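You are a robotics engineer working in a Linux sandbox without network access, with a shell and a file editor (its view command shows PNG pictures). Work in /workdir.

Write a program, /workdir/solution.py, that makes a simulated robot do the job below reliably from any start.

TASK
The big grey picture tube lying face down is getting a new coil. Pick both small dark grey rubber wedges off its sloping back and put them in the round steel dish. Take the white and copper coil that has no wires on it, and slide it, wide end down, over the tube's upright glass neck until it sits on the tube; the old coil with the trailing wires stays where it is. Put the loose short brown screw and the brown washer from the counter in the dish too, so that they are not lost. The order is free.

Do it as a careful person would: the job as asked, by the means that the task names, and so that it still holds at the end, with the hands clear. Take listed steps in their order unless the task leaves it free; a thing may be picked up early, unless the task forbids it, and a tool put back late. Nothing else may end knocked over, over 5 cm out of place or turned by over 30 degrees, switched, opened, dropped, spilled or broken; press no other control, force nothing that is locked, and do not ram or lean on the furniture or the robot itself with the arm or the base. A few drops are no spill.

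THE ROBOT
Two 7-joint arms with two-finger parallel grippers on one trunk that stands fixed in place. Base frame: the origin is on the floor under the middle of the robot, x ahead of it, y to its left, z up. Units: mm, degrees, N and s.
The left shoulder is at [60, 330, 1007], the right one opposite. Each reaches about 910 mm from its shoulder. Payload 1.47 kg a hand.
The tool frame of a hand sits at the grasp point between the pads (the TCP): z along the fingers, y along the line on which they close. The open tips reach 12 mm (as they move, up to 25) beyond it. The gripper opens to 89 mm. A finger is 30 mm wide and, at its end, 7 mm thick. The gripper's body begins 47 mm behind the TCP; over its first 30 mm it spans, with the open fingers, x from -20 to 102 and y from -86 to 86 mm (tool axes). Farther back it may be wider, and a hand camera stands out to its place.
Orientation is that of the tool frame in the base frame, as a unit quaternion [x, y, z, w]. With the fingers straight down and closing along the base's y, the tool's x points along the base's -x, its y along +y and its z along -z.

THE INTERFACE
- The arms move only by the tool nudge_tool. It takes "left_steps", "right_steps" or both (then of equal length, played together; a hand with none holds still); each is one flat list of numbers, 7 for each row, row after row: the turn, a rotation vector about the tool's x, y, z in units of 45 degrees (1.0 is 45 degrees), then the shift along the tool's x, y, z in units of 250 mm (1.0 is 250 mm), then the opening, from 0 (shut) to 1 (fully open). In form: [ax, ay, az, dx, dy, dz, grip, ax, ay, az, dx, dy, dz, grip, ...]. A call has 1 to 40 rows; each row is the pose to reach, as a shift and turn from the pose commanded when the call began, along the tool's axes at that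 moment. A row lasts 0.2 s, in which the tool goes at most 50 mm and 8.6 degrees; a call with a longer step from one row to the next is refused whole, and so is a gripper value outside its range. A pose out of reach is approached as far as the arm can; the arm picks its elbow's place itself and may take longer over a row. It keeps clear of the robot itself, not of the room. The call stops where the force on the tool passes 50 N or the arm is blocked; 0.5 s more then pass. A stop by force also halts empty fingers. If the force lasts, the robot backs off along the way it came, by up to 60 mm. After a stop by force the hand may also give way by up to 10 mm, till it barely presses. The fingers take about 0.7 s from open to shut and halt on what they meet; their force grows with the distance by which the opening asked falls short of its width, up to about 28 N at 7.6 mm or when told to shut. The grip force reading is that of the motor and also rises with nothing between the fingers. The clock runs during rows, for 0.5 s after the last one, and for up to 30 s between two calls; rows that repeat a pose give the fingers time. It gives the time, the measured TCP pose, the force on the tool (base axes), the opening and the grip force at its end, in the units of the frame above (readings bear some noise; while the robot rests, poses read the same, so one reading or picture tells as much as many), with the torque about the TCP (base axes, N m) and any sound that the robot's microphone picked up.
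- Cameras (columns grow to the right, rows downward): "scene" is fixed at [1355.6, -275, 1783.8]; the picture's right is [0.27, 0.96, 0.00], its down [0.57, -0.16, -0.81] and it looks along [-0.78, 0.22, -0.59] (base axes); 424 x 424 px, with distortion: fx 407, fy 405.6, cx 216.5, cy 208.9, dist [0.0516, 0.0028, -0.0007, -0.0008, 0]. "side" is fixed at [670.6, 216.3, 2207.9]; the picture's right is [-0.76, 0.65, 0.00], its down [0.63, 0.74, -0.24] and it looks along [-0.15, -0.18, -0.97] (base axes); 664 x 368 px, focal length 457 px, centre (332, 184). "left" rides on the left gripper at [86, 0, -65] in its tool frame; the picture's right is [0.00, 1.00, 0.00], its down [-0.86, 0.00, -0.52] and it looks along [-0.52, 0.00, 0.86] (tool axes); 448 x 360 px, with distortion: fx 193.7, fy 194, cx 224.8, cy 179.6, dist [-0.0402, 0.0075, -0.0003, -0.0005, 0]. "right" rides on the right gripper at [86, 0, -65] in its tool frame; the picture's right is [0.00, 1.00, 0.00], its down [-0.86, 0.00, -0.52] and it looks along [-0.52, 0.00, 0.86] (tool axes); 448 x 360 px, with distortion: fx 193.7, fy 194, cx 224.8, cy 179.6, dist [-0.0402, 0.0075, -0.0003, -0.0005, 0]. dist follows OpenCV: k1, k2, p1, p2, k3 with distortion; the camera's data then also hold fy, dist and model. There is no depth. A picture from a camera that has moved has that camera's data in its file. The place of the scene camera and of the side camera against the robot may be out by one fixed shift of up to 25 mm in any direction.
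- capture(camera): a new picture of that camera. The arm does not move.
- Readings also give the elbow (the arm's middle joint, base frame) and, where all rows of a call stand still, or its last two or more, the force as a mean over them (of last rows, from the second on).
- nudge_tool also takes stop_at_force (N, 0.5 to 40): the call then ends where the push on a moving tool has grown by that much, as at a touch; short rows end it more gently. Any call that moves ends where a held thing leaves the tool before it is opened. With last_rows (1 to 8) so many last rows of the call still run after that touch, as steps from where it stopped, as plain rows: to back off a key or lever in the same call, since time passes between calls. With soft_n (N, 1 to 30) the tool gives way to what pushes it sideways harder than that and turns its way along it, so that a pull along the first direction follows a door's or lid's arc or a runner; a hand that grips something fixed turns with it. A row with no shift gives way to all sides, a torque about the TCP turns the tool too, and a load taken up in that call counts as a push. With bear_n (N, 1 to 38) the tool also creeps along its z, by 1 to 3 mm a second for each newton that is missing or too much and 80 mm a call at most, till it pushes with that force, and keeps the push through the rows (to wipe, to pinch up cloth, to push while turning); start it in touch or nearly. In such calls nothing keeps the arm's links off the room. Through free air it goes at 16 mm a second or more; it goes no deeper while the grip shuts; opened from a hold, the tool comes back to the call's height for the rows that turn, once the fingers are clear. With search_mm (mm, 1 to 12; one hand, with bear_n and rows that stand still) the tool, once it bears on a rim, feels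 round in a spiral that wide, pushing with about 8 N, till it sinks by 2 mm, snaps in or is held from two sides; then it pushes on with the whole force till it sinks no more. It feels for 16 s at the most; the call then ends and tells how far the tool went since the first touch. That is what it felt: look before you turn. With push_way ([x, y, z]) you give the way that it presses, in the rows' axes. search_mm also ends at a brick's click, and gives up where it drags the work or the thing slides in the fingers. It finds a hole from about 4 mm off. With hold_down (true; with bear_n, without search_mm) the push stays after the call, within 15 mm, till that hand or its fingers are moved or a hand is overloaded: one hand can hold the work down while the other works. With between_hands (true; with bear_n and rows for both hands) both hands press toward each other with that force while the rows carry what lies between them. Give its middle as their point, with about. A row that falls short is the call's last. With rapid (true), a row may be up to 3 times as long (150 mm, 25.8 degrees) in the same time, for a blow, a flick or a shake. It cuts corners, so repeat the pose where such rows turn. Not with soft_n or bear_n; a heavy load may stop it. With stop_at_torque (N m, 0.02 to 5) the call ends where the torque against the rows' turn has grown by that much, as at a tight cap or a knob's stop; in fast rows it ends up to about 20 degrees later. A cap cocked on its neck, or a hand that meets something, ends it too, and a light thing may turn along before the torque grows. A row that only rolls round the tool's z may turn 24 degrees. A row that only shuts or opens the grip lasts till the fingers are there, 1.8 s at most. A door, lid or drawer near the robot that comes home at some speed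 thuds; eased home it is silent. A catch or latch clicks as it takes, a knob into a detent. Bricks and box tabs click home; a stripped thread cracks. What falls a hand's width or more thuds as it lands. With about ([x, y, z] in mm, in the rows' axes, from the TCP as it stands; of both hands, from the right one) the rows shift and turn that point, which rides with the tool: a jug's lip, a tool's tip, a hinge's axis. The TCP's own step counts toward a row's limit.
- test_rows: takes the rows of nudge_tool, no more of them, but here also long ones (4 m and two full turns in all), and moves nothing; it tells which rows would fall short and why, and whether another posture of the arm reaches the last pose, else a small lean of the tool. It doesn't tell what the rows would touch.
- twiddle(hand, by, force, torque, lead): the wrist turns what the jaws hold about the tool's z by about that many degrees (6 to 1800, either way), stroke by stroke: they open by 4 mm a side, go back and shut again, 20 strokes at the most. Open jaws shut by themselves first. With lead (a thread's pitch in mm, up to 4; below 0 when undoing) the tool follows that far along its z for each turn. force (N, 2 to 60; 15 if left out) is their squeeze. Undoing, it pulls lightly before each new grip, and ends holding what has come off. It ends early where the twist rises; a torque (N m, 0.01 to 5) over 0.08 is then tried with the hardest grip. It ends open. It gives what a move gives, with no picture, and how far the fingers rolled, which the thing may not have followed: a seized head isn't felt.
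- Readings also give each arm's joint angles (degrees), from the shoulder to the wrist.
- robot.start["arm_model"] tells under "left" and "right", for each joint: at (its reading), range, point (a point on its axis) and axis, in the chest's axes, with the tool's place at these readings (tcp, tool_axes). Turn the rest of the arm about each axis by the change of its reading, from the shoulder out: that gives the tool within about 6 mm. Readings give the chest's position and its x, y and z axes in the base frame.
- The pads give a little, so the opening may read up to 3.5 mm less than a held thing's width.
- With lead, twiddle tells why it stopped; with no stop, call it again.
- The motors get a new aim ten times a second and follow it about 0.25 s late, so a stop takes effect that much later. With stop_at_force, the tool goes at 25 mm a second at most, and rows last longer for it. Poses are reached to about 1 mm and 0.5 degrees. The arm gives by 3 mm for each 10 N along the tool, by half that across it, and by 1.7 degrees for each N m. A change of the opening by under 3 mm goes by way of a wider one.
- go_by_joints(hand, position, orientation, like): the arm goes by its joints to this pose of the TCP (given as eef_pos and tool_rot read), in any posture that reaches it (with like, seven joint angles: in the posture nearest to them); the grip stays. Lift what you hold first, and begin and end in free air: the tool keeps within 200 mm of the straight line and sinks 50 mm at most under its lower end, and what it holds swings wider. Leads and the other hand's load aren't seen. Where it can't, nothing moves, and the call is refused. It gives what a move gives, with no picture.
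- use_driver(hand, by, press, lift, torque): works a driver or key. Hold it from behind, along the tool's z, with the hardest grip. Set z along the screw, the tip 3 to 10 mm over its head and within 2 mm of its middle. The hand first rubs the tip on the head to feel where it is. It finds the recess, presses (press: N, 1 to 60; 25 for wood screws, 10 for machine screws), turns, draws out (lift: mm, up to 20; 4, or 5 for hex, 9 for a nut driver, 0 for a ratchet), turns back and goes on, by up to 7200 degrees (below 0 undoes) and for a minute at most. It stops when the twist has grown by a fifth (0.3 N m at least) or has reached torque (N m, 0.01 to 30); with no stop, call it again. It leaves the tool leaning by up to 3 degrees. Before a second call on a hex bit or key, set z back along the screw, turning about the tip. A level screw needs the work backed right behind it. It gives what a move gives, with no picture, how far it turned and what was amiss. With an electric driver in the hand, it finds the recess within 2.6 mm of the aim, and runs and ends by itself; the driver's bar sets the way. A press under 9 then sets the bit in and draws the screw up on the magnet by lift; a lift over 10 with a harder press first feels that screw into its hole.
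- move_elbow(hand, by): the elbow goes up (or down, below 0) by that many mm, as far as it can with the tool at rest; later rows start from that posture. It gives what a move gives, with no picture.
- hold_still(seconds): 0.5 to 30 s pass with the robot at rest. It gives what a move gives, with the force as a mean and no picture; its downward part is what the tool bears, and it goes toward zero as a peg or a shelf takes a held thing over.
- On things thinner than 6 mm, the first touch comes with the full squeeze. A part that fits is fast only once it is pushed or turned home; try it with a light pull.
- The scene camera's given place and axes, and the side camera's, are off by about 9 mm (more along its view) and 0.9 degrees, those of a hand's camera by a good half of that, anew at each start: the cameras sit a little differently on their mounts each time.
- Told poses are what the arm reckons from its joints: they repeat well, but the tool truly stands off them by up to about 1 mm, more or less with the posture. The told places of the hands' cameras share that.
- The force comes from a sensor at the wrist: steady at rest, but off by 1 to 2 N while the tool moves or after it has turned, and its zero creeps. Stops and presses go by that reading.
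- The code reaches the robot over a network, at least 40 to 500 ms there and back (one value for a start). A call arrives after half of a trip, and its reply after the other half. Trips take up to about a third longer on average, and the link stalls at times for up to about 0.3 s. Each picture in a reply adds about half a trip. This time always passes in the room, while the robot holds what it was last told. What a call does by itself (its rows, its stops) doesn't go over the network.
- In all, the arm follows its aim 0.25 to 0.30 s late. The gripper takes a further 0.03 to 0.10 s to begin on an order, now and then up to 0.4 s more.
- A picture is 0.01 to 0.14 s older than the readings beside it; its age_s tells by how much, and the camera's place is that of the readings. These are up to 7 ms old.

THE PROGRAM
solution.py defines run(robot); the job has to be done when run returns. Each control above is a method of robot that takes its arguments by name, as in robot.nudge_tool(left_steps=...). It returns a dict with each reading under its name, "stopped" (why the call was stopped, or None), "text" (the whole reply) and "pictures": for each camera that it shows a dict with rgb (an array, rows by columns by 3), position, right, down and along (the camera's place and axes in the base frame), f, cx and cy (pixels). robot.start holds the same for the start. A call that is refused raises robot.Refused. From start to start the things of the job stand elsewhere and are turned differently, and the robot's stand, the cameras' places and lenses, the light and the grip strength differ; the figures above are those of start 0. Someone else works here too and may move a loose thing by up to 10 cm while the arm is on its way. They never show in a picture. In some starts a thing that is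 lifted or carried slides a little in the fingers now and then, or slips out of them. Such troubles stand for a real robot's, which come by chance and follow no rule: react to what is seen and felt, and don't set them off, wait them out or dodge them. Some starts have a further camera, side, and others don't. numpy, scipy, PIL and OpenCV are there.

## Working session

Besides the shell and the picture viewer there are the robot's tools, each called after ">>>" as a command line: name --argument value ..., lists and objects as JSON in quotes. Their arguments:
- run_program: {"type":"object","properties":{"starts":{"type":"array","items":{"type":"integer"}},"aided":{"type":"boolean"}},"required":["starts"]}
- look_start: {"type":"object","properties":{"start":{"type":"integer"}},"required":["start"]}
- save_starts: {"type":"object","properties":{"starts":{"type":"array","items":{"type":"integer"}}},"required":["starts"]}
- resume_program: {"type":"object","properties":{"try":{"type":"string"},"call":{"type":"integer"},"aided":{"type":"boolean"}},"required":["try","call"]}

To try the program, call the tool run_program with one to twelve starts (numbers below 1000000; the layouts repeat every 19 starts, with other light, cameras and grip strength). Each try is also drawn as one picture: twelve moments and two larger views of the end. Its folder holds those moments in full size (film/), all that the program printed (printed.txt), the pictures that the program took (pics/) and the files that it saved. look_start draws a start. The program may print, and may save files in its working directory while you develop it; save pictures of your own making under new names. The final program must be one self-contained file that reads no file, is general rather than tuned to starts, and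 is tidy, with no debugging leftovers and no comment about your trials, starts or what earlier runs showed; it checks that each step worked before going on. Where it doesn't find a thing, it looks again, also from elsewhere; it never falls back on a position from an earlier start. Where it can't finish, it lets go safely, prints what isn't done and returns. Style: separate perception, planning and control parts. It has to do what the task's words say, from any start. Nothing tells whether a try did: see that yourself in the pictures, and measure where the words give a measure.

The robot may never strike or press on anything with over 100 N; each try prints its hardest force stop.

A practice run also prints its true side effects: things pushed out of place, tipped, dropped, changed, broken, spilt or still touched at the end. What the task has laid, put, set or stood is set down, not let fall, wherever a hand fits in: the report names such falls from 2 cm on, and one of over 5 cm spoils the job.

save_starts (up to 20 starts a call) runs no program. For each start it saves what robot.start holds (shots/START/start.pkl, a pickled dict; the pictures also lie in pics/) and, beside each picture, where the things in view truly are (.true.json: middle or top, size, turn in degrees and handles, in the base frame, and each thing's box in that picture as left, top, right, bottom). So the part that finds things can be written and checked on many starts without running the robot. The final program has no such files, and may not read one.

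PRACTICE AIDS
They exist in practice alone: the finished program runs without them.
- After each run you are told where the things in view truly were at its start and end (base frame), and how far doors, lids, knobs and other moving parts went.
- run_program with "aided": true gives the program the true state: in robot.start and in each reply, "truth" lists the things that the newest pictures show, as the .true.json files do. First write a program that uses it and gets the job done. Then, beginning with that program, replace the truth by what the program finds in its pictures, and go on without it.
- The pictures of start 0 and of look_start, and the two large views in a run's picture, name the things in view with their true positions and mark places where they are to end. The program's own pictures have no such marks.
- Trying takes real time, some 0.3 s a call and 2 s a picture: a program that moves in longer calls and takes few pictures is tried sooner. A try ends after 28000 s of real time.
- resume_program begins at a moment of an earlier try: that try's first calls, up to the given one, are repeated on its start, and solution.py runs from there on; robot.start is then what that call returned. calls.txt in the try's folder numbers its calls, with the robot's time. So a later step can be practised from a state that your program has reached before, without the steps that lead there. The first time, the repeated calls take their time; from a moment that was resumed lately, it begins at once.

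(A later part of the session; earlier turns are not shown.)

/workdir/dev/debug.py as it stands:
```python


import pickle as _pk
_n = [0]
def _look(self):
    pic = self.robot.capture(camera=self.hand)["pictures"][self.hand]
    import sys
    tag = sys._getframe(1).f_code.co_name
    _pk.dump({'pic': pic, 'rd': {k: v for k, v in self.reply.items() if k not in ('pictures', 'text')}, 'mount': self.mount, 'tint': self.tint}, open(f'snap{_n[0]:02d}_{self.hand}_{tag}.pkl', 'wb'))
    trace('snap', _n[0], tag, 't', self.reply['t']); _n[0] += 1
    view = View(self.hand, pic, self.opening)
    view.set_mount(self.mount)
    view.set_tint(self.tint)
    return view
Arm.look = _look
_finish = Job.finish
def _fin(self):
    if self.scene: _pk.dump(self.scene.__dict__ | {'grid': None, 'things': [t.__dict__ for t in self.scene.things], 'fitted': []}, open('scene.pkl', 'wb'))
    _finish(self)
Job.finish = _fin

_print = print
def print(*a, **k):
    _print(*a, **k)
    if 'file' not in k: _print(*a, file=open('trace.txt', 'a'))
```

>>> run_program --starts '[30,31,32,33,34,35]'

```text
start 30: the program ran to its end; ended at 378 s after 194 calls; force stops 3, the hardest at 50 N; side effects: none; picture: runs/026_start30/film.png
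truly, at the start (base frame, mm): rubber wedge middle [623.0, 327.0, 1050.0], turned 163.0 degrees; steel parts dish middle [612.0, -61.0, 921.0], turned -180.0 degrees; rubber wedge middle [676.0, 216.0, 1052.0], turned -112.0 degrees; spare yoke middle [871.0, -70.0, 955.0], turned -179.0 degrees; picture tube middle [737.0, 296.0, 1066.0], turned -90.0 degrees; tube screw middle [541.0, -355.0, 911.0], turned -68.0 degrees; tube washer middle [613.0, -179.0, 901.0], turned -64.0 degrees; lid middle [690.0, -505.0, 1110.0], turned -90.0 degrees; enamel mug middle [570.0, -505.0, 940.0], turned -180.0 degrees
truly, at the end (base frame, mm): rubber wedge middle [638.0, -62.0, 921.0], turned 145.0 degrees; steel parts dish middle [612.0, -61.0, 921.0], turned -180.0 degrees; rubber wedge middle [587.0, -77.0, 920.0], turned -154.0 degrees; spare yoke middle [710.0, 299.0, 1110.0], turned -161.0 degrees; picture tube middle [737.0, 296.0, 1066.0], turned -90.0 degrees; tube screw middle [613.0, -91.0, 925.0], turned -43.0 degrees; tube washer middle [586.0, -49.0, 915.0], turned -81.0 degrees; lid middle [690.0, -505.0, 1110.0], turned -90.0 degrees
Setback: the coil slipped out of the fingers.
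Setback: the left hand did not arrive: stopped in row 9 (left hand): the arm was blocked; the commanded pose is now the measured one.
Setback: the left hand did not arrive: stopped in row 6 (left hand): the force on the tool passed its limit at 50 N (the readings are from after the stop); the commanded pose is now the measured one.
Setback: the left hand did not arrive: stopped in row 6 (left hand): the force on the tool passed its limit at 50 N (the readings are from after the stop); the commanded pose is now the measured one.
Setback: the left hand did not arrive: stopped in row 6 (left hand): the force on the tool passed its limit at 50 N (the readings are from after the stop); the commanded pose is now the measured one.
Setback: the left hand did not arrive: stopped in row 3 (left hand): the held thing left the tool; the commanded pose is now the measured one.
Setback: the screw or washer is not where it was seen.
Done: the coil sits on the tube; the wedges, the screw and the washer are in the dish.

start 31: the program ran to its end; ended at 335 s after 183 calls; force stops 0; side effects: none; picture: runs/026_start31/film.png
truly, at the start (base frame, mm): rubber wedge middle [623.0, 277.0, 1050.0], turned 163.0 degrees; steel parts dish middle [633.0, -117.0, 921.0], turned 118.0 degrees; rubber wedge middle [676.0, 166.0, 1052.0], turned -112.0 degrees; spare yoke middle [891.0, -97.0, 955.0], turned 0.0 degrees; picture tube middle [737.0, 246.0, 1066.0], turned -90.0 degrees; tube screw middle [717.0, -308.0, 911.0], turned 137.0 degrees; tube washer middle [582.0, -354.0, 901.0], turned -142.0 degrees; lid middle [690.0, -555.0, 1110.0], turned -90.0 degrees
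truly, at the end (base frame, mm): rubber wedge middle [662.0, -120.0, 921.0], turned 144.0 degrees; steel parts dish middle [633.0, -117.0, 921.0], turned 118.0 degrees; rubber wedge middle [604.0, -117.0, 920.0], turned -163.0 degrees; spare yoke middle [710.0, 250.0, 1110.0], turned 14.0 degrees; picture tube middle [737.0, 246.0, 1066.0], turned -90.0 degrees; tube screw middle [633.0, -145.0, 925.0], turned -177.0 degrees; tube washer middle [630.0, -95.0, 915.0], turned -110.0 degrees; lid middle [690.0, -555.0, 1110.0], turned -90.0 degrees
truly, parts that move: kitchen scale tare button slides from 0 (shut) to 2 (open) mm: -0 at the start, -0 to -0 on the way, -0 at the end
Setback: the fingers did not close on the screw or washer.
Done: the coil sits on the tube; the wedges, the screw and the washer are in the dish.

start 32: the program ran to its end; ended at 648 s after 306 calls; force stops 0; side effects: none; picture: runs/026_start32/film.png
truly, at the start (base frame, mm): rubber wedge middle [623.0, 277.0, 1050.0], turned 163.0 degrees; steel parts dish middle [566.0, -233.0, 921.0], turned -58.0 degrees; rubber wedge middle [676.0, 166.0, 1052.0], turned -112.0 degrees; spare yoke middle [837.0, -160.0, 955.0], turned 107.0 degrees; picture tube middle [737.0, 246.0, 1066.0], turned -90.0 degrees; tube screw middle [622.0, -384.0, 911.0], turned 50.0 degrees; tube washer middle [690.0, -130.0, 901.0], turned -3.0 degrees; lid middle [690.0, -555.0, 1110.0], turned -90.0 degrees
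truly, at the end (base frame, mm): rubber wedge middle [556.0, -210.0, 921.0], turned 139.0 degrees; steel parts dish middle [566.0, -233.0, 921.0], turned -58.0 degrees; rubber wedge middle [597.0, -233.0, 920.0], turned -171.0 degrees; spare yoke middle [710.0, 250.0, 1110.0], turned 121.0 degrees; picture tube middle [737.0, 246.0, 1066.0], turned -90.0 degrees; tube screw middle [544.0, -246.0, 925.0], turned 65.0 degrees; tube washer middle [628.0, -295.0, 901.0], turned 5.0 degrees; lid middle [690.0, -555.0, 1110.0], turned -90.0 degrees
Setback: the screw or washer slipped out of the fingers.
Setback: no hand can get at the screw or washer.
Setback: no screw or washer is in sight.
Setback: no hand can get at the screw or washer.
Setback: no screw or washer is in sight.
Setback: no hand can get at the screw or washer.
Setback: no screw or washer is in sight.
Setback: no hand can get at the screw or washer.
Not in place: 1 x screw or washer.

start 33: the program ran to its end; ended at 299 s after 136 calls; force stops 0; side effects: none; picture: runs/026_start33/film.png
truly, at the start (base frame, mm): rubber wedge middle [573.0, 277.0, 1050.0], turned 163.0 degrees; steel parts dish middle [486.0, -153.0, 921.0], turned 170.0 degrees; rubber wedge middle [626.0, 166.0, 1052.0], turned -112.0 degrees; spare yoke middle [764.0, -154.0, 955.0], turned 164.0 degrees; picture tube middle [687.0, 246.0, 1066.0], turned -90.0 degrees; tube screw middle [614.0, -350.0, 911.0], turned 105.0 degrees; tube washer middle [493.0, -474.0, 901.0], turned 137.0 degrees; lid middle [640.0, -555.0, 1110.0], turned -90.0 degrees; enamel mug middle [520.0, -555.0, 940.0], turned -180.0 degrees
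truly, at the end (base frame, mm): rubber wedge middle [515.0, -155.0, 921.0], turned 133.0 degrees; steel parts dish middle [486.0, -153.0, 921.0], turned 170.0 degrees; rubber wedge middle [467.0, -167.0, 920.0], turned -158.0 degrees; spare yoke middle [660.0, 249.0, 1110.0], turned 178.0 degrees; picture tube middle [687.0, 246.0, 1066.0], turned -90.0 degrees; tube screw middle [467.0, -143.0, 925.0], turned 129.0 degrees; tube washer middle [489.0, -128.0, 915.0], turned 113.0 degrees; lid middle [640.0, -555.0, 1110.0], turned -90.0 degrees
truly, parts that move: kitchen scale tare button slides from 0 (shut) to 2 (open) mm: -0 at the start, -0 to -0 on the way, -0 at the end
Done: the coil sits on the tube; the wedges, the screw and the washer are in the dish.

start 34: the program ran to its end; ended at 446 s after 227 calls; force stops 0; side effects: none; picture: runs/026_start34/film.png
truly, at the start (base frame, mm): rubber wedge middle [573.0, 277.0, 1050.0], turned 163.0 degrees; steel parts dish middle [510.0, -124.0, 921.0], turned -178.0 degrees; rubber wedge middle [626.0, 166.0, 1052.0], turned -112.0 degrees; spare yoke middle [721.0, -106.0, 955.0], turned -74.0 degrees; picture tube middle [687.0, 246.0, 1066.0], turned -90.0 degrees; tube screw middle [543.0, -339.0, 911.0], turned -136.0 degrees; tube washer middle [499.0, -479.0, 901.0], turned -178.0 degrees; lid middle [640.0, -555.0, 1110.0], turned -90.0 degrees; enamel mug middle [520.0, -555.0, 940.0], turned -180.0 degrees
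truly, at the end (base frame, mm): rubber wedge middle [536.0, -123.0, 921.0], turned 137.0 degrees; steel parts dish middle [510.0, -124.0, 921.0], turned -178.0 degrees; rubber wedge middle [485.0, -145.0, 920.0], turned -154.0 degrees; spare yoke middle [660.0, 250.0, 1110.0], turned -60.0 degrees; picture tube middle [687.0, 246.0, 1066.0], turned -90.0 degrees; tube screw middle [520.0, -144.0, 925.0], turned -113.0 degrees; tube washer middle [484.0, -112.0, 915.0], turned -165.0 degrees; lid middle [640.0, -555.0, 1110.0], turned -90.0 degrees
truly, parts that move: kitchen scale tare button slides from 0 (shut) to 2 (open) mm: -0 at the start, -0 to -0 on the way, -0 at the end
Setback: the screw or washer slipped out of the fingers.
Setback: the screw or washer slipped out of the fingers.
Setback: the fingers did not close on the screw or washer.
Done: the coil sits on the tube; the wedges, the screw and the washer are in the dish.

start 35: the program ran to its end; ended at 281 s after 136 calls; force stops 0; side effects: none; picture: runs/026_start35/film.png
truly, at the start (base frame, mm): rubber wedge middle [573.0, 227.0, 1050.0], turned 163.0 degrees; steel parts dish middle [505.0, -166.0, 921.0], turned 29.0 degrees; rubber wedge middle [626.0, 116.0, 1052.0], turned -112.0 degrees; spare yoke middle [720.0, -195.0, 955.0], turned -101.0 degrees; picture tube middle [687.0, 196.0, 1066.0], turned -90.0 degrees; tube screw middle [582.0, -436.0, 911.0], turned -121.0 degrees; tube washer middle [498.0, -357.0, 901.0], turned 59.0 degrees; lid middle [640.0, -605.0, 1110.0], turned -90.0 degrees
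truly, at the end (base frame, mm): rubber wedge middle [535.0, -162.0, 921.0], turned 132.0 degrees; steel parts dish middle [505.0, -166.0, 921.0], turned 29.0 degrees; rubber wedge middle [486.0, -179.0, 920.0], turned -161.0 degrees; spare yoke middle [659.0, 200.0, 1110.0], turned -93.0 degrees; picture tube middle [687.0, 196.0, 1066.0], turned -90.0 degrees; tube screw middle [522.0, -189.0, 925.0], turned -119.0 degrees; tube washer middle [504.0, -143.0, 915.0], turned 118.0 degrees; lid middle [640.0, -605.0, 1110.0], turned -90.0 degrees
truly, parts that move: kitchen scale tare button slides from 0 (shut) to 2 (open) mm: -0 at the start, -0 to -0 on the way, -0 at the end
Done: the coil sits on the tube; the wedges, the screw and the washer are in the dish.
```

```bash
cd /workdir && wc -l src/*.py dev/*.py && cat dev/build.sh dev/lg.sh && ls runs | tail -20
```

```text
   168 src/a_head.py
   176 src/b_view.py
   111 src/c_find.py
   285 src/d_things.py
   383 src/e_plan.py
   118 src/f_arm.py
   404 src/g_job.py
   123 dev/base.py
    25 dev/debug.py
    25 dev/e1.py
    38 dev/e2.py
    52 dev/e3.py
    53 dev/e4.py
    23 dev/e5.py
     4 dev/edit.py
    51 dev/ld.py
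    15 dev/show.py
  1419 dev/solution_v1.py
    13 dev/summ.py
    10 dev/t1.py
    23 dev/t10.py
    11 dev/t11.py
    31 dev/t12.py
    33 dev/t13.py
    14 dev/t14.py
    11 dev/t15.py
     9 dev/t16.py
     9 dev/t17.py
    24 dev/t18.py
    23 dev/t19.py
    19 dev/t2.py
    20 dev/t20.py
    27 dev/t21.py
    26 dev/t22.py
    15 dev/t3.py
    13 dev/t4.py
    18 dev/t5.py
    17 dev/t6.py
    26 dev/t7.py
    31 dev/t8.py
    16 dev/t9.py
    11 dev/up.py
    19 dev/x1.py
    19 dev/x2.py
    15 dev/x3.py
    17 dev/x4.py
  3993 total
cd /workdir; cat src/[a-z]_*.py dev/debug.py "$@" > solution.py; python3 -c "import ast;ast.parse(open('/workdir/solution.py').read())"
#!/bin/sh
# compact log of a run
f=/workdir/runs/$1/trace.txt; [ -f $f ] || f=/workdir/runs/$1/printed.txt
grep -v "^   [lr] \|^snap.*survey\|^spot \[ *\(9[0-9][0-9]\|1[0-9][0-9][0-9]\)" $f | sed 's/^snap \([0-9]*\) \([a-z_]*\) t \(.*\)/#\1/' | tr '\n' ';' | sed 's/  */ /g; s/;grasp/\ngrasp/g; s/;Setback/\n  SETBACK/g' | sed -E "s/(wedge|brass) \[[^;]* 0\.[0-2][0-9]?;//g" | cut -c1-${2:-420}
echo
015_start19
016_start24
017_start24
018_start24
019_start24
020_start24
021_start24
022_start20
023_start24
024_start24
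025_start25
025_start26
025_start28
025_start29
026_start30
026_start31
026_start32
026_start33
026_start34
026_start35
```

```bash
cd /workdir && cat src/a_head.py src/b_view.py
```

```text
"""Fit the spare deflection coil on a picture tube and clear the small parts into the dish.

The file has four parts: geometry, perception (what stands where, from the hand cameras),
planning (which hand, which grasp, which way) and control (moves, checks and retries).
Lengths are in mm, forces in N and angles in degrees, in the robot's base frame.
"""
import copy
import itertools
from dataclasses import dataclass, field, replace

import cv2
import numpy as np
from scipy import ndimage, optimize
from scipy.spatial.transform import Rotation

HANDS = ("left", "right")
UP = np.array([0.0, 0.0, 1.0])
FULL_OPENING = 89.0
WANTED = {"wedge": 2, "coil": 1, "brass": 2}  # in the order of the work
NAMES = {"wedge": "rubber wedge", "coil": "coil", "brass": "screw or washer"}

# Sizes of the things of the job; heights count from the thing's own foot.
DISH_RADIUS, DISH_RIM, DISH_FLOOR, DISH_ROOM = 74.0, 42.0, 14.0, 56.0
COIL_RADIUS, COIL_BOARD, COIL_TOP = 83.0, 87.5, 109.5
WEDGE_LENGTH, WEDGE_WIDTH, WEDGE_HEIGHT = 42.0, 19.0, 13.0
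WEDGE_BAND, WEDGE_BAND_HEIGHT = 11.0, 9.0  # the pale band, from the middle toward the thin end
AREA_SEEN = {"wedge": 1080.0, "brass": 450.0}  # from above, in square mm
NECK_HEIGHT, TUBE_SIZE = 332.0, (495.0, 405.0)
SEATED_DEPTH = 67.0  # of the collar's top under the neck's tip, once the coil sits on the tube
TUBE_PROFILE = np.array([(0, NECK_HEIGHT), (15, NECK_HEIGHT), (16, 240), (30, 200), (50, 168),
                         (70, 149), (150, 126), (200, 104), (245, 78), (300, 50)]).T

# Round marks as concentric edges: radius, sense (1 is brighter outside, 0 is either) and weight.
NECK_TIP = ((3.0, 1, 0.65), (6.5, -1, 0.35))
KNUCKLE_SCREW = ((3.25, -1, 0.5), (4.5, 1, 0.5))
COLLAR = ((15.0, 1, 0.6), (18.5, -1, 0.4))
DISH_RIM_EDGE = ((72.5, 1, 0.3), (73.5, 0, 0.35))
DISH_FLOOR_EDGE = ((62.0, 0, 0.35),)


def trace(*what):
    print(*[np.round(w, 2 if np.ndim(w) == 0 else 1) if isinstance(w, (float, np.floating, np.ndarray)) else w for w in what], file=open('trace.txt', 'a'))


# ======================================================================================
# Geometry
# ======================================================================================

def unit(v):
    v = np.asarray(v, float)
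    return v / np.linalg.norm(v, axis=-1, keepdims=True)


def turn(rotvec):
    return cv2.Rodrigues(np.asarray(rotvec, float))[0]


def turn_between(a, b):
    """Rotation vector, in the axes of a, that takes orientation a to b."""
    return Rotation.from_matrix(a.T @ b).as_rotvec()


def heading(azimuth):
    return np.array([np.cos(np.radians(azimuth)), np.sin(np.radians(azimuth)), 0.0])


def azimuth_of(v):
    return float(np.degrees(np.arctan2(v[1], v[0])))


def wrapped(angle, period=360.0):
    return (angle + period / 2) % period - period / 2


def at_height(point, z):
    return np.array([point[0], point[1], z], float)


def apart(a, b):
    """Horizontal distance."""
    return float(np.hypot(a[0] - b[0], a[1] - b[1]))


def tool_axes(azimuth, tilt):
    """Fingers lean by tilt from straight down toward azimuth, close level, camera on top."""
    ahead, lean = heading(azimuth), np.radians(tilt)
    z = np.sin(lean) * ahead - np.cos(lean) * UP
    x = np.cos(lean) * ahead + np.sin(lean) * UP
    return np.column_stack([x, np.cross(z, x), z])


def tip_reach(opening):
    """How far the finger tips stand beyond the TCP; they swing on 55 mm links."""
    swing = 35.5 - (FULL_OPENING - opening) / 2
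    return float(np.sqrt(55.0 ** 2 - swing ** 2) - 30.0)


def tip_drop(opening, tilt):
    """How far the lowest corner of the fingers lies under the TCP."""
    lean = np.radians(tilt)
    return tip_reach(opening) * np.cos(lean) + 15.0 * abs(np.sin(lean))


@dataclass(frozen=True)
class Pose:
    """A place of the TCP, with the tool turned as in tool_axes."""
    p: np.ndarray
    azimuth: float
    tilt: float

    @property
    def R(self):
        return tool_axes(self.azimuth, self.tilt)

    def shifted(self, by):
        return Pose(self.p + by, self.azimuth, self.tilt)

    def toward(self, other, share):
        return Pose(self.p + share * (other.p - self.p),
                    self.azimuth + share * (other.azimuth - self.azimuth),
                    self.tilt + share * (other.tilt - self.tilt))

    def tipped(self, pivot, angle):
        """Turned about a level axis through a pivot, so that the tilt grows by an angle."""
        axis = np.cross(heading(self.azimuth), UP)
        p = pivot + turn(np.radians(angle) * axis) @ (self.p - pivot)
        return Pose(p, self.azimuth, self.tilt + angle)

    def steps_to(self, other, length, angle):
        """How far another pose is, counted in steps of at most this length and angle."""
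        swing = np.hypot(other.azimuth - self.azimuth, other.tilt - self.tilt)
        return max(np.linalg.norm(other.p - self.p) / length, swing / angle, 1e-6)


def spaced(route, length, angle, eased=False):
    """Poses along a route after its first, in equal steps or gathering and losing speed."""
    steps = np.cumsum([0.0] + [a.steps_to(b, length, angle) for a, b in zip(route, route[1:])])
    shares = np.linspace(0, 1, 1 + int(np.ceil(steps[-1] * (1.5 if eased else 1.0))))[1:]
    shares = shares ** 2 * (3 - 2 * shares) if eased else shares
    places = np.interp(shares * steps[-1], steps, np.arange(len(route)))
    legs = np.minimum(places.astype(int), len(route) - 2)
    return [route[leg].toward(route[leg + 1], place - leg) for leg, place in zip(legs, places)]


class Grid:
    """A level raster: rows run along the base's x, columns along its y."""

    def __init__(self, low, high, cell):
        self.low, self.cell = np.asarray(low, float)[:2], cell
        self.shape = tuple(np.ceil((np.asarray(high)[:2] - self.low) / cell).astype(int) + 1)
        self.xy = self.low + cell * np.stack(np.indices(self.shape), -1)

    @classmethod
    def around(cls, point, reach, cell):
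        return cls(np.asarray(point)[:2] - reach, np.asarray(point)[:2] + reach, cell)

    def points(self, z):
        return np.dstack([self.xy, np.broadcast_to(z, self.shape)])

    def place(self, index):
        return self.low + self.cell * np.asarray(index, float)

    def index(self, points):
        index = np.round((np.asarray(points)[..., :2] - self.low) / self.cell).astype(int)
        return tuple(np.moveaxis(np.clip(index, 0, np.array(self.shape) - 1), -1, 0))

    def distance_from(self, point):
        return np.linalg.norm(self.xy - np.asarray(point)[:2], axis=-1)


# ======================================================================================
# Perception
# ======================================================================================

CAMERA_AT = np.array([86.0, 0.0, -65.0])  # in the tool frame
CAMERA_AXES = np.array([[0.0, 1.0, 0.0], [-0.856, 0.0, -0.517], [-0.517, 0.0, 0.856]]).T
KNUCKLES = np.array([[15.0, -9.4, -23.1], [15.0, 10.15, -23.1]])  # screws on the shut fingers


class View:
    """A hand camera's picture, with the camera's place corrected for how it is mounted."""

    def __init__(self, hand, picture, opening):
        self.hand, self.opening = hand, opening
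        self.rgb = np.ascontiguousarray(picture["rgb"])
        self.focal = np.array([picture["f"], picture.get("fy", picture["f"])])
        self.centre = np.array([picture["cx"], picture["cy"]])
        self.dist = np.asarray(picture.get("dist", np.zeros(5)), float)
        axes = np.column_stack([picture[k] for k in ("right", "down", "along")])
        self.told_p = np.asarray(picture["position"], float)
        self.told_R = Rotation.from_matrix(axes).as_matrix()
        self.set_mount(np.zeros(6))
        self.set_tint(np.ones(3))

    def corrected(self, mount):
        """The camera's place and axes, given a shift and a turn in its own axes."""
        return self.told_p + self.told_R @ mount[:3], self.told_R @ turn(mount[3:])

    def set_mount(self, mount):
        self.p, self.R = self.corrected(mount)
        self.clear = self._past_the_hand(margin=4.0 if np.any(mount) else 11.0)

    def set_tint(self, tint):
        """Tones are logs of brightness, redness and yellowness; the lit counter has about 0, 0, 0."""
        r, g, b = np.log(self.rgb / np.asarray(tint) + 8.0).transpose(2, 0, 1)
        light, red, yellow = (r + g) / 2, r - g, (r + g) / 2 - b
        counter_hue = (np.abs(red) < 0.06) & (np.abs(yellow) < 0.1)
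        level = np.percentile(light[counter_hue] if counter_hue.sum() > 2000 else light, 75)
        self.tones = np.dstack([light - level, red, yellow]).astype(np.float32)

    def project(self, points):
        local = (np.asarray(points, float) - self.p) @ self.R
        flat = np.clip(local[..., :2] / np.maximum(local[..., 2:], 1.0), -2.0, 2.0)
        x, y = flat[..., 0], flat[..., 1]
        k1, k2, p1, p2, k3 = self.dist
        r2 = x * x + y * y
        radial = 1 + r2 * (k1 + r2 * (k2 + r2 * k3))
        bent = np.stack([x * radial + 2 * p1 * x * y + p2 * (r2 + 2 * x * x),
                         y * radial + 2 * p2 * x * y + p1 * (r2 + 2 * y * y)], -1)
        return np.where(local[..., 2:] > 1.0, bent * self.focal + self.centre, -1e3)

    def local_rays(self, pixels):
        flat = (np.asarray(pixels, float).reshape(-1, 1, 2) - self.centre) / self.focal
        flat = cv2.undistortPoints(flat, np.eye(3), self.dist)[:, 0]
        return unit(np.column_stack([flat, np.ones(len(flat))]))

    def sample(self, points, image=None):
        """The tones seen at a raster of points, and which of the points are in view."""
        uv = self.project(points).astype(np.float32)
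        image = self.tones if image is None else image
        values = cv2.remap(image, uv[..., 0], uv[..., 1], cv2.INTER_CUBIC,
                           borderMode=cv2.BORDER_REPLICATE)
        return values, cv2.remap(self.clear, uv[..., 0], uv[..., 1], cv2.INTER_NEAREST) > 0

    def slide_to(self, point, z):
        """The point at height z that lies on the same line of sight."""
        return self.p + (point - self.p) * (z - self.p[2]) / (point[2] - self.p[2])

    def of_the_hand(self):
        """The same picture, placed in the frame of the tool's y, z and x."""
        view = copy.copy(self)
        view.p, view.R = np.roll(CAMERA_AT, -1), np.roll(CAMERA_AXES, -1, axis=0)
        view.clear = np.ones_like(self.clear)
        return view

    def _past_the_hand(self, margin):
        """Mask of the pixels that the fingers, their links and the gripper's body leave free."""
        half, tip = self.opening / 2, tip_reach(self.opening)
        parts = [[(x, y, z) for x in (-22, 22) for y in (-52, 52) for z in (-50, -68)]]
        for side in (-1, 1):
            parts.append([(x, side * (half + y), tip + z) for x in (-15, 15)
                          for y, z in ((0, 0), (7, 0), (0, -42), (13, -42))])
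            parts.append([(x, side * y, z) for x in (-15, 15) for y, z in
                          ((half + 3, tip - 38), (half + 32, tip - 50), (12, -62), (58, -68))])
        to_base = self.told_R @ CAMERA_AXES.T
        mask = np.ones(self.rgb.shape[:2], np.uint8)
        for corners in parts:
            pixels = self.project((np.array(corners) - CAMERA_AT) @ to_base.T + self.told_p)
            cv2.fillConvexPoly(mask, cv2.convexHull(np.round(pixels).astype(np.int32)), 0)
        mask[[0, -1]], mask[:, [0, -1]] = 0, 0
        return (ndimage.distance_transform_edt(mask) > margin).astype(np.uint8)


def match_features(views):
    """Features seen in two views: the views' numbers and the lines of sight, in camera axes."""
    sift, matcher = cv2.SIFT_create(contrastThreshold=0.015), cv2.BFMatcher()
    features = {}
    for number, view in enumerate(views):
        keys, descriptors = sift.detectAndCompute(cv2.cvtColor(view.rgb, cv2.COLOR_RGB2GRAY),
                                                  view.clear)
        if len(keys) > 2:
            features[number] = view.local_rays(np.array([key.pt for key in keys]) - 0.25), descriptors
    matches = [((i, j), (features[i][0][best.queryIdx], features[j][0][best.trainIdx]))
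               for i, j in itertools.combinations(features, 2)
               for best, second in matcher.knnMatch(features[i][1], features[j][1], k=2)
               if best.distance < 0.78 * second.distance]
    return np.array([numbers for numbers, _ in matches]), np.array([rays for _, rays in matches])


def cross_rays(p, a, q, b):
    """Where rays a from p and b from q pass each other: points, miss (pixels), and validity."""
    normal, base = np.cross(a, b), unit(q - p)
    sine = np.maximum(np.linalg.norm(normal, axis=1), 1e-6)
    s = np.sum(np.cross(q - p, b) * normal, axis=1) / sine ** 2
    t = np.sum(np.cross(q - p, a) * normal, axis=1) / sine ** 2
    spread = np.hypot(np.linalg.norm(np.cross(base, a), axis=1),
                      np.linalg.norm(np.cross(base, b), axis=1))
    miss = 200.0 * np.sum(normal * base, axis=1) / spread
    valid = (s > 80) & (t > 80) & (s < 1500) & (sine > 0.12)
    return (p + s[:, None] * a + q + t[:, None] * b) / 2, miss, valid


def sight_knuckles(views):
    """Lines of sight (in camera axes) to the two knuckle screws of one shut hand; or None."""
    views, middle = [view.of_the_hand() for view in views], np.roll(KNUCKLES.mean(0), -1)
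    grid = Grid.around(middle, 28, 0.3)
    scores = match_round(views, KNUCKLE_SCREW, grid, middle[2])
    first, _ = peak(scores, grid)
    second, _ = peak(scores * (np.abs(grid.distance_from(first) - 19.5) < 4), grid)
    screws, fits = zip(*(fit_round(views, KNUCKLE_SCREW, at_height(place, middle[2]), 1.5, 9, 0.2)
                         for place in sorted((first, second), key=lambda place: place[0])))
    return unit(np.array(screws) - views[0].p) @ views[0].R if min(fits) > 0.5 else None


def calibrate(views):
    """Find how each camera sits on its hand, and how each view departs from its told pose.

    Lines of sight to the same feature have to meet, and those to the knuckles to hit them.
    Corrects the views; returns the mounts and the features' places.
    """
    numbers, rays = match_features(views)
    knuckles = {hand: sight_knuckles([view for view in views if view.hand == hand]) for hand in HANDS}
    spreads = np.array([[5.0] * 3 + [0.008] * 3] * len(HANDS) + [[0.7] * 3 + [0.0013] * 3] * len(views))

    def corrections(x):
        """The mounts, and for each view its mount with its own departure."""
        shifts = x.reshape(-1, 6) * spreads
        mounts = dict(zip(HANDS, shifts))
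        return mounts, [mounts[view.hand] + own for view, own in zip(views, shifts[len(HANDS):])]

    def crossings(x):
        at, axes = map(np.array, zip(*map(View.corrected, views, corrections(x)[1])))
        sights = np.einsum("nkij,nkj->kni", axes[numbers], rays)
        return cross_rays(at[numbers[:, 0]], sights[0], at[numbers[:, 1]], sights[1])

    def misfits(x, use, tolerance):
        miss = crossings(x)[1][use]
        parts = [miss / np.sqrt(1 + np.abs(miss) / tolerance) / 0.3, x]
        for hand, mount in corrections(x)[0].items():
            if knuckles[hand] is not None:
                sights = unit(((KNUCKLES - CAMERA_AT) @ CAMERA_AXES - mount[:3]) @ turn(mount[3:]))
                parts.append(np.ravel(sights - knuckles[hand]) / 0.001)
        return np.concatenate(parts)

    x = optimize.least_squares(misfits, np.zeros(spreads.size), args=([], 1.0)).x
    for gate in (8.0, 3.0, 1.5):
        _, miss, valid = crossings(x)
        x = optimize.least_squares(misfits, x, args=(valid & (np.abs(miss) < gate), gate / 4),
                                   ftol=1e-4).x
    mounts, own_mounts = corrections(x)
    for view, mount in zip(views, own_mounts):
        view.set_mount(mount)
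    points, miss, valid = crossings(x)
    return mounts, points[valid & (np.abs(miss) < 0.8)]
```

```bash
cd /workdir && cat src/c_find.py
```

```text
def counter_height(points):
    """The counter is the level on which most features within arm's height lie."""
    z = points[(points[:, 2] > 500) & (points[:, 2] < 1200), 2]
    level = z[np.argmax((np.abs(z[:, None] - z) < 3.0).sum(1))]
    return float(np.median(z[np.abs(z - level) < 5.0]))


def counter_tint(views, points):
    """The colour that the counter, the commonest bright surface, has in one camera."""
    colours = np.concatenate([c[seen] for c, seen in
                              (v.sample(points, v.rgb.astype(np.float32)) for v in views)])
    bright = colours[colours.sum(1) > np.median(colours.sum(1))]
    return np.median(bright / bright.mean(1, keepdims=True), axis=0)


def blur(image, sigma):
    return cv2.GaussianBlur(np.asarray(image, np.float32), (0, 0), sigma)


def disc(radius):
    size = 2 * int(round(radius)) + 1
    return cv2.getStructuringElement(cv2.MORPH_ELLIPSE, (size, size))


def mosaic(views, points):
    """The median of the tones that the views show at a raster of points; NaN where none does."""
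    layers = []
    for view in views:
        tones, seen = view.sample(points)
        layers.append(np.where(seen[..., None], tones, np.nan))
    layers = np.sort(layers, axis=0)
    count = np.maximum(np.isfinite(layers).sum(0, keepdims=True), 1)
    middle = [np.take_along_axis(layers, k, 0)[0] for k in ((count - 1) // 2, count // 2)]
    return (middle[0] + middle[1]) / 2


def blobs(mask, grid):
    """The cells of each connected patch of a mask, as places, largest patch first."""
    labels, count = ndimage.label(mask)
    return sorted((grid.xy[labels == k] for k in range(1, count + 1)), key=len, reverse=True)


def steps_seen(view, grid, z, faint=0.04):
    """Brightness steps at height z, as complex numbers of size up to 1, and how sharp the view is."""
    points = grid.points(z)
    light, seen = view.sample(points, view.tones[..., 0])
    pixel = np.linalg.norm(points[grid.shape[0] // 2, grid.shape[1] // 2] - view.p) / view.focal[0]
    along_x, along_y = np.gradient(blur(light, max(0.7, 0.4 * pixel / grid.cell)))
    step = (along_x + 1j * along_y) * np.float32(max(1.0, pixel / grid.cell))
    return step / np.hypot(np.abs(step), faint), seen / np.float32(pixel)


def edge_field(views, grid, z):
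    """The steps averaged over the views: as they are, and squared so that either sense counts.

    The third raster tells how well each cell is in view.
    """
    steps, weights = map(np.array, zip(*(steps_seen(view, grid, z) for view in views)))
    weights = weights / np.maximum(weights.sum(0), 0.5 * weights.sum(0).max() + 1e-9)
    return (weights * steps).sum(0), (weights * steps ** 2).sum(0), weights.sum(0)


def correlate(field_, kernel):
    return sum(cv2.filter2D(part(field_).astype(np.float32), -1, part(kernel).astype(np.float32),
                            borderType=cv2.BORDER_CONSTANT) for part in (np.real, np.imag))


def offsets(reach, cell):
    """Complex offsets x + iy of the cells of a kernel."""
    line = cell * np.arange(-np.ceil(reach / cell), np.ceil(reach / cell) + 1)
    return line[:, None] + 1j * line


def peak(score, grid):
    """The place of the highest score, finer than a cell, and that score."""
    index = np.array(np.unravel_index(np.argmax(score), score.shape))
    padded, shift = np.pad(score, 1, mode="edge"), []
    for step in np.eye(2, dtype=int):
        low, top, high = (padded[tuple(index + 1 + k * step)] for k in (-1, 0, 1))
        shift.append(0.5 * (high - low) / max(2 * top - low - high, 1e-9))
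    return grid.place(index + shift), float(score.max())


def match_round(views, edges, grid, z, least_seen=1.0):
    """For each cell, how well the views show a level round mark about it at height z.

    Hidden parts of the mark do not count against it while a share of least_seen is in view.
    """
    signed, either, seen = edge_field(views, grid, z)
    at, score = offsets(edges[-1][0] + 2 * grid.cell, grid.cell), 0.0
    outward = np.exp(1j * np.angle(at))
    for radius, sense, weight in edges:
        ring = np.exp(-0.5 * ((np.abs(at) - radius) / (0.7 * grid.cell)) ** 2)
        ring /= ring.sum()
        match = (sense * correlate(signed, ring * outward) if sense else
                 correlate(either, ring * outward ** 2))
        score += weight * match / (np.maximum(correlate(seen, ring), least_seen) if least_seen < 1 else 1)
    return score


def fit_round(views, edges, guess, reach, rise, cell):
    """The centre of a round mark within reach of a guess and rise of its height, and its score."""
    fits = []
    for z in guess[2] + np.arange(-rise, rise + 0.1, 1.5):
        centre = np.mean([view.slide_to(guess, z) for view in views], axis=0)
        grid = Grid.around(centre, reach + edges[-1][0] + 3 * cell, cell)
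        place, score = peak(match_round(views, edges, grid, z) * (grid.distance_from(centre) < reach), grid)
        fits.append((at_height(place, z), score))
    return max(fits, key=lambda fit: fit[1])
```

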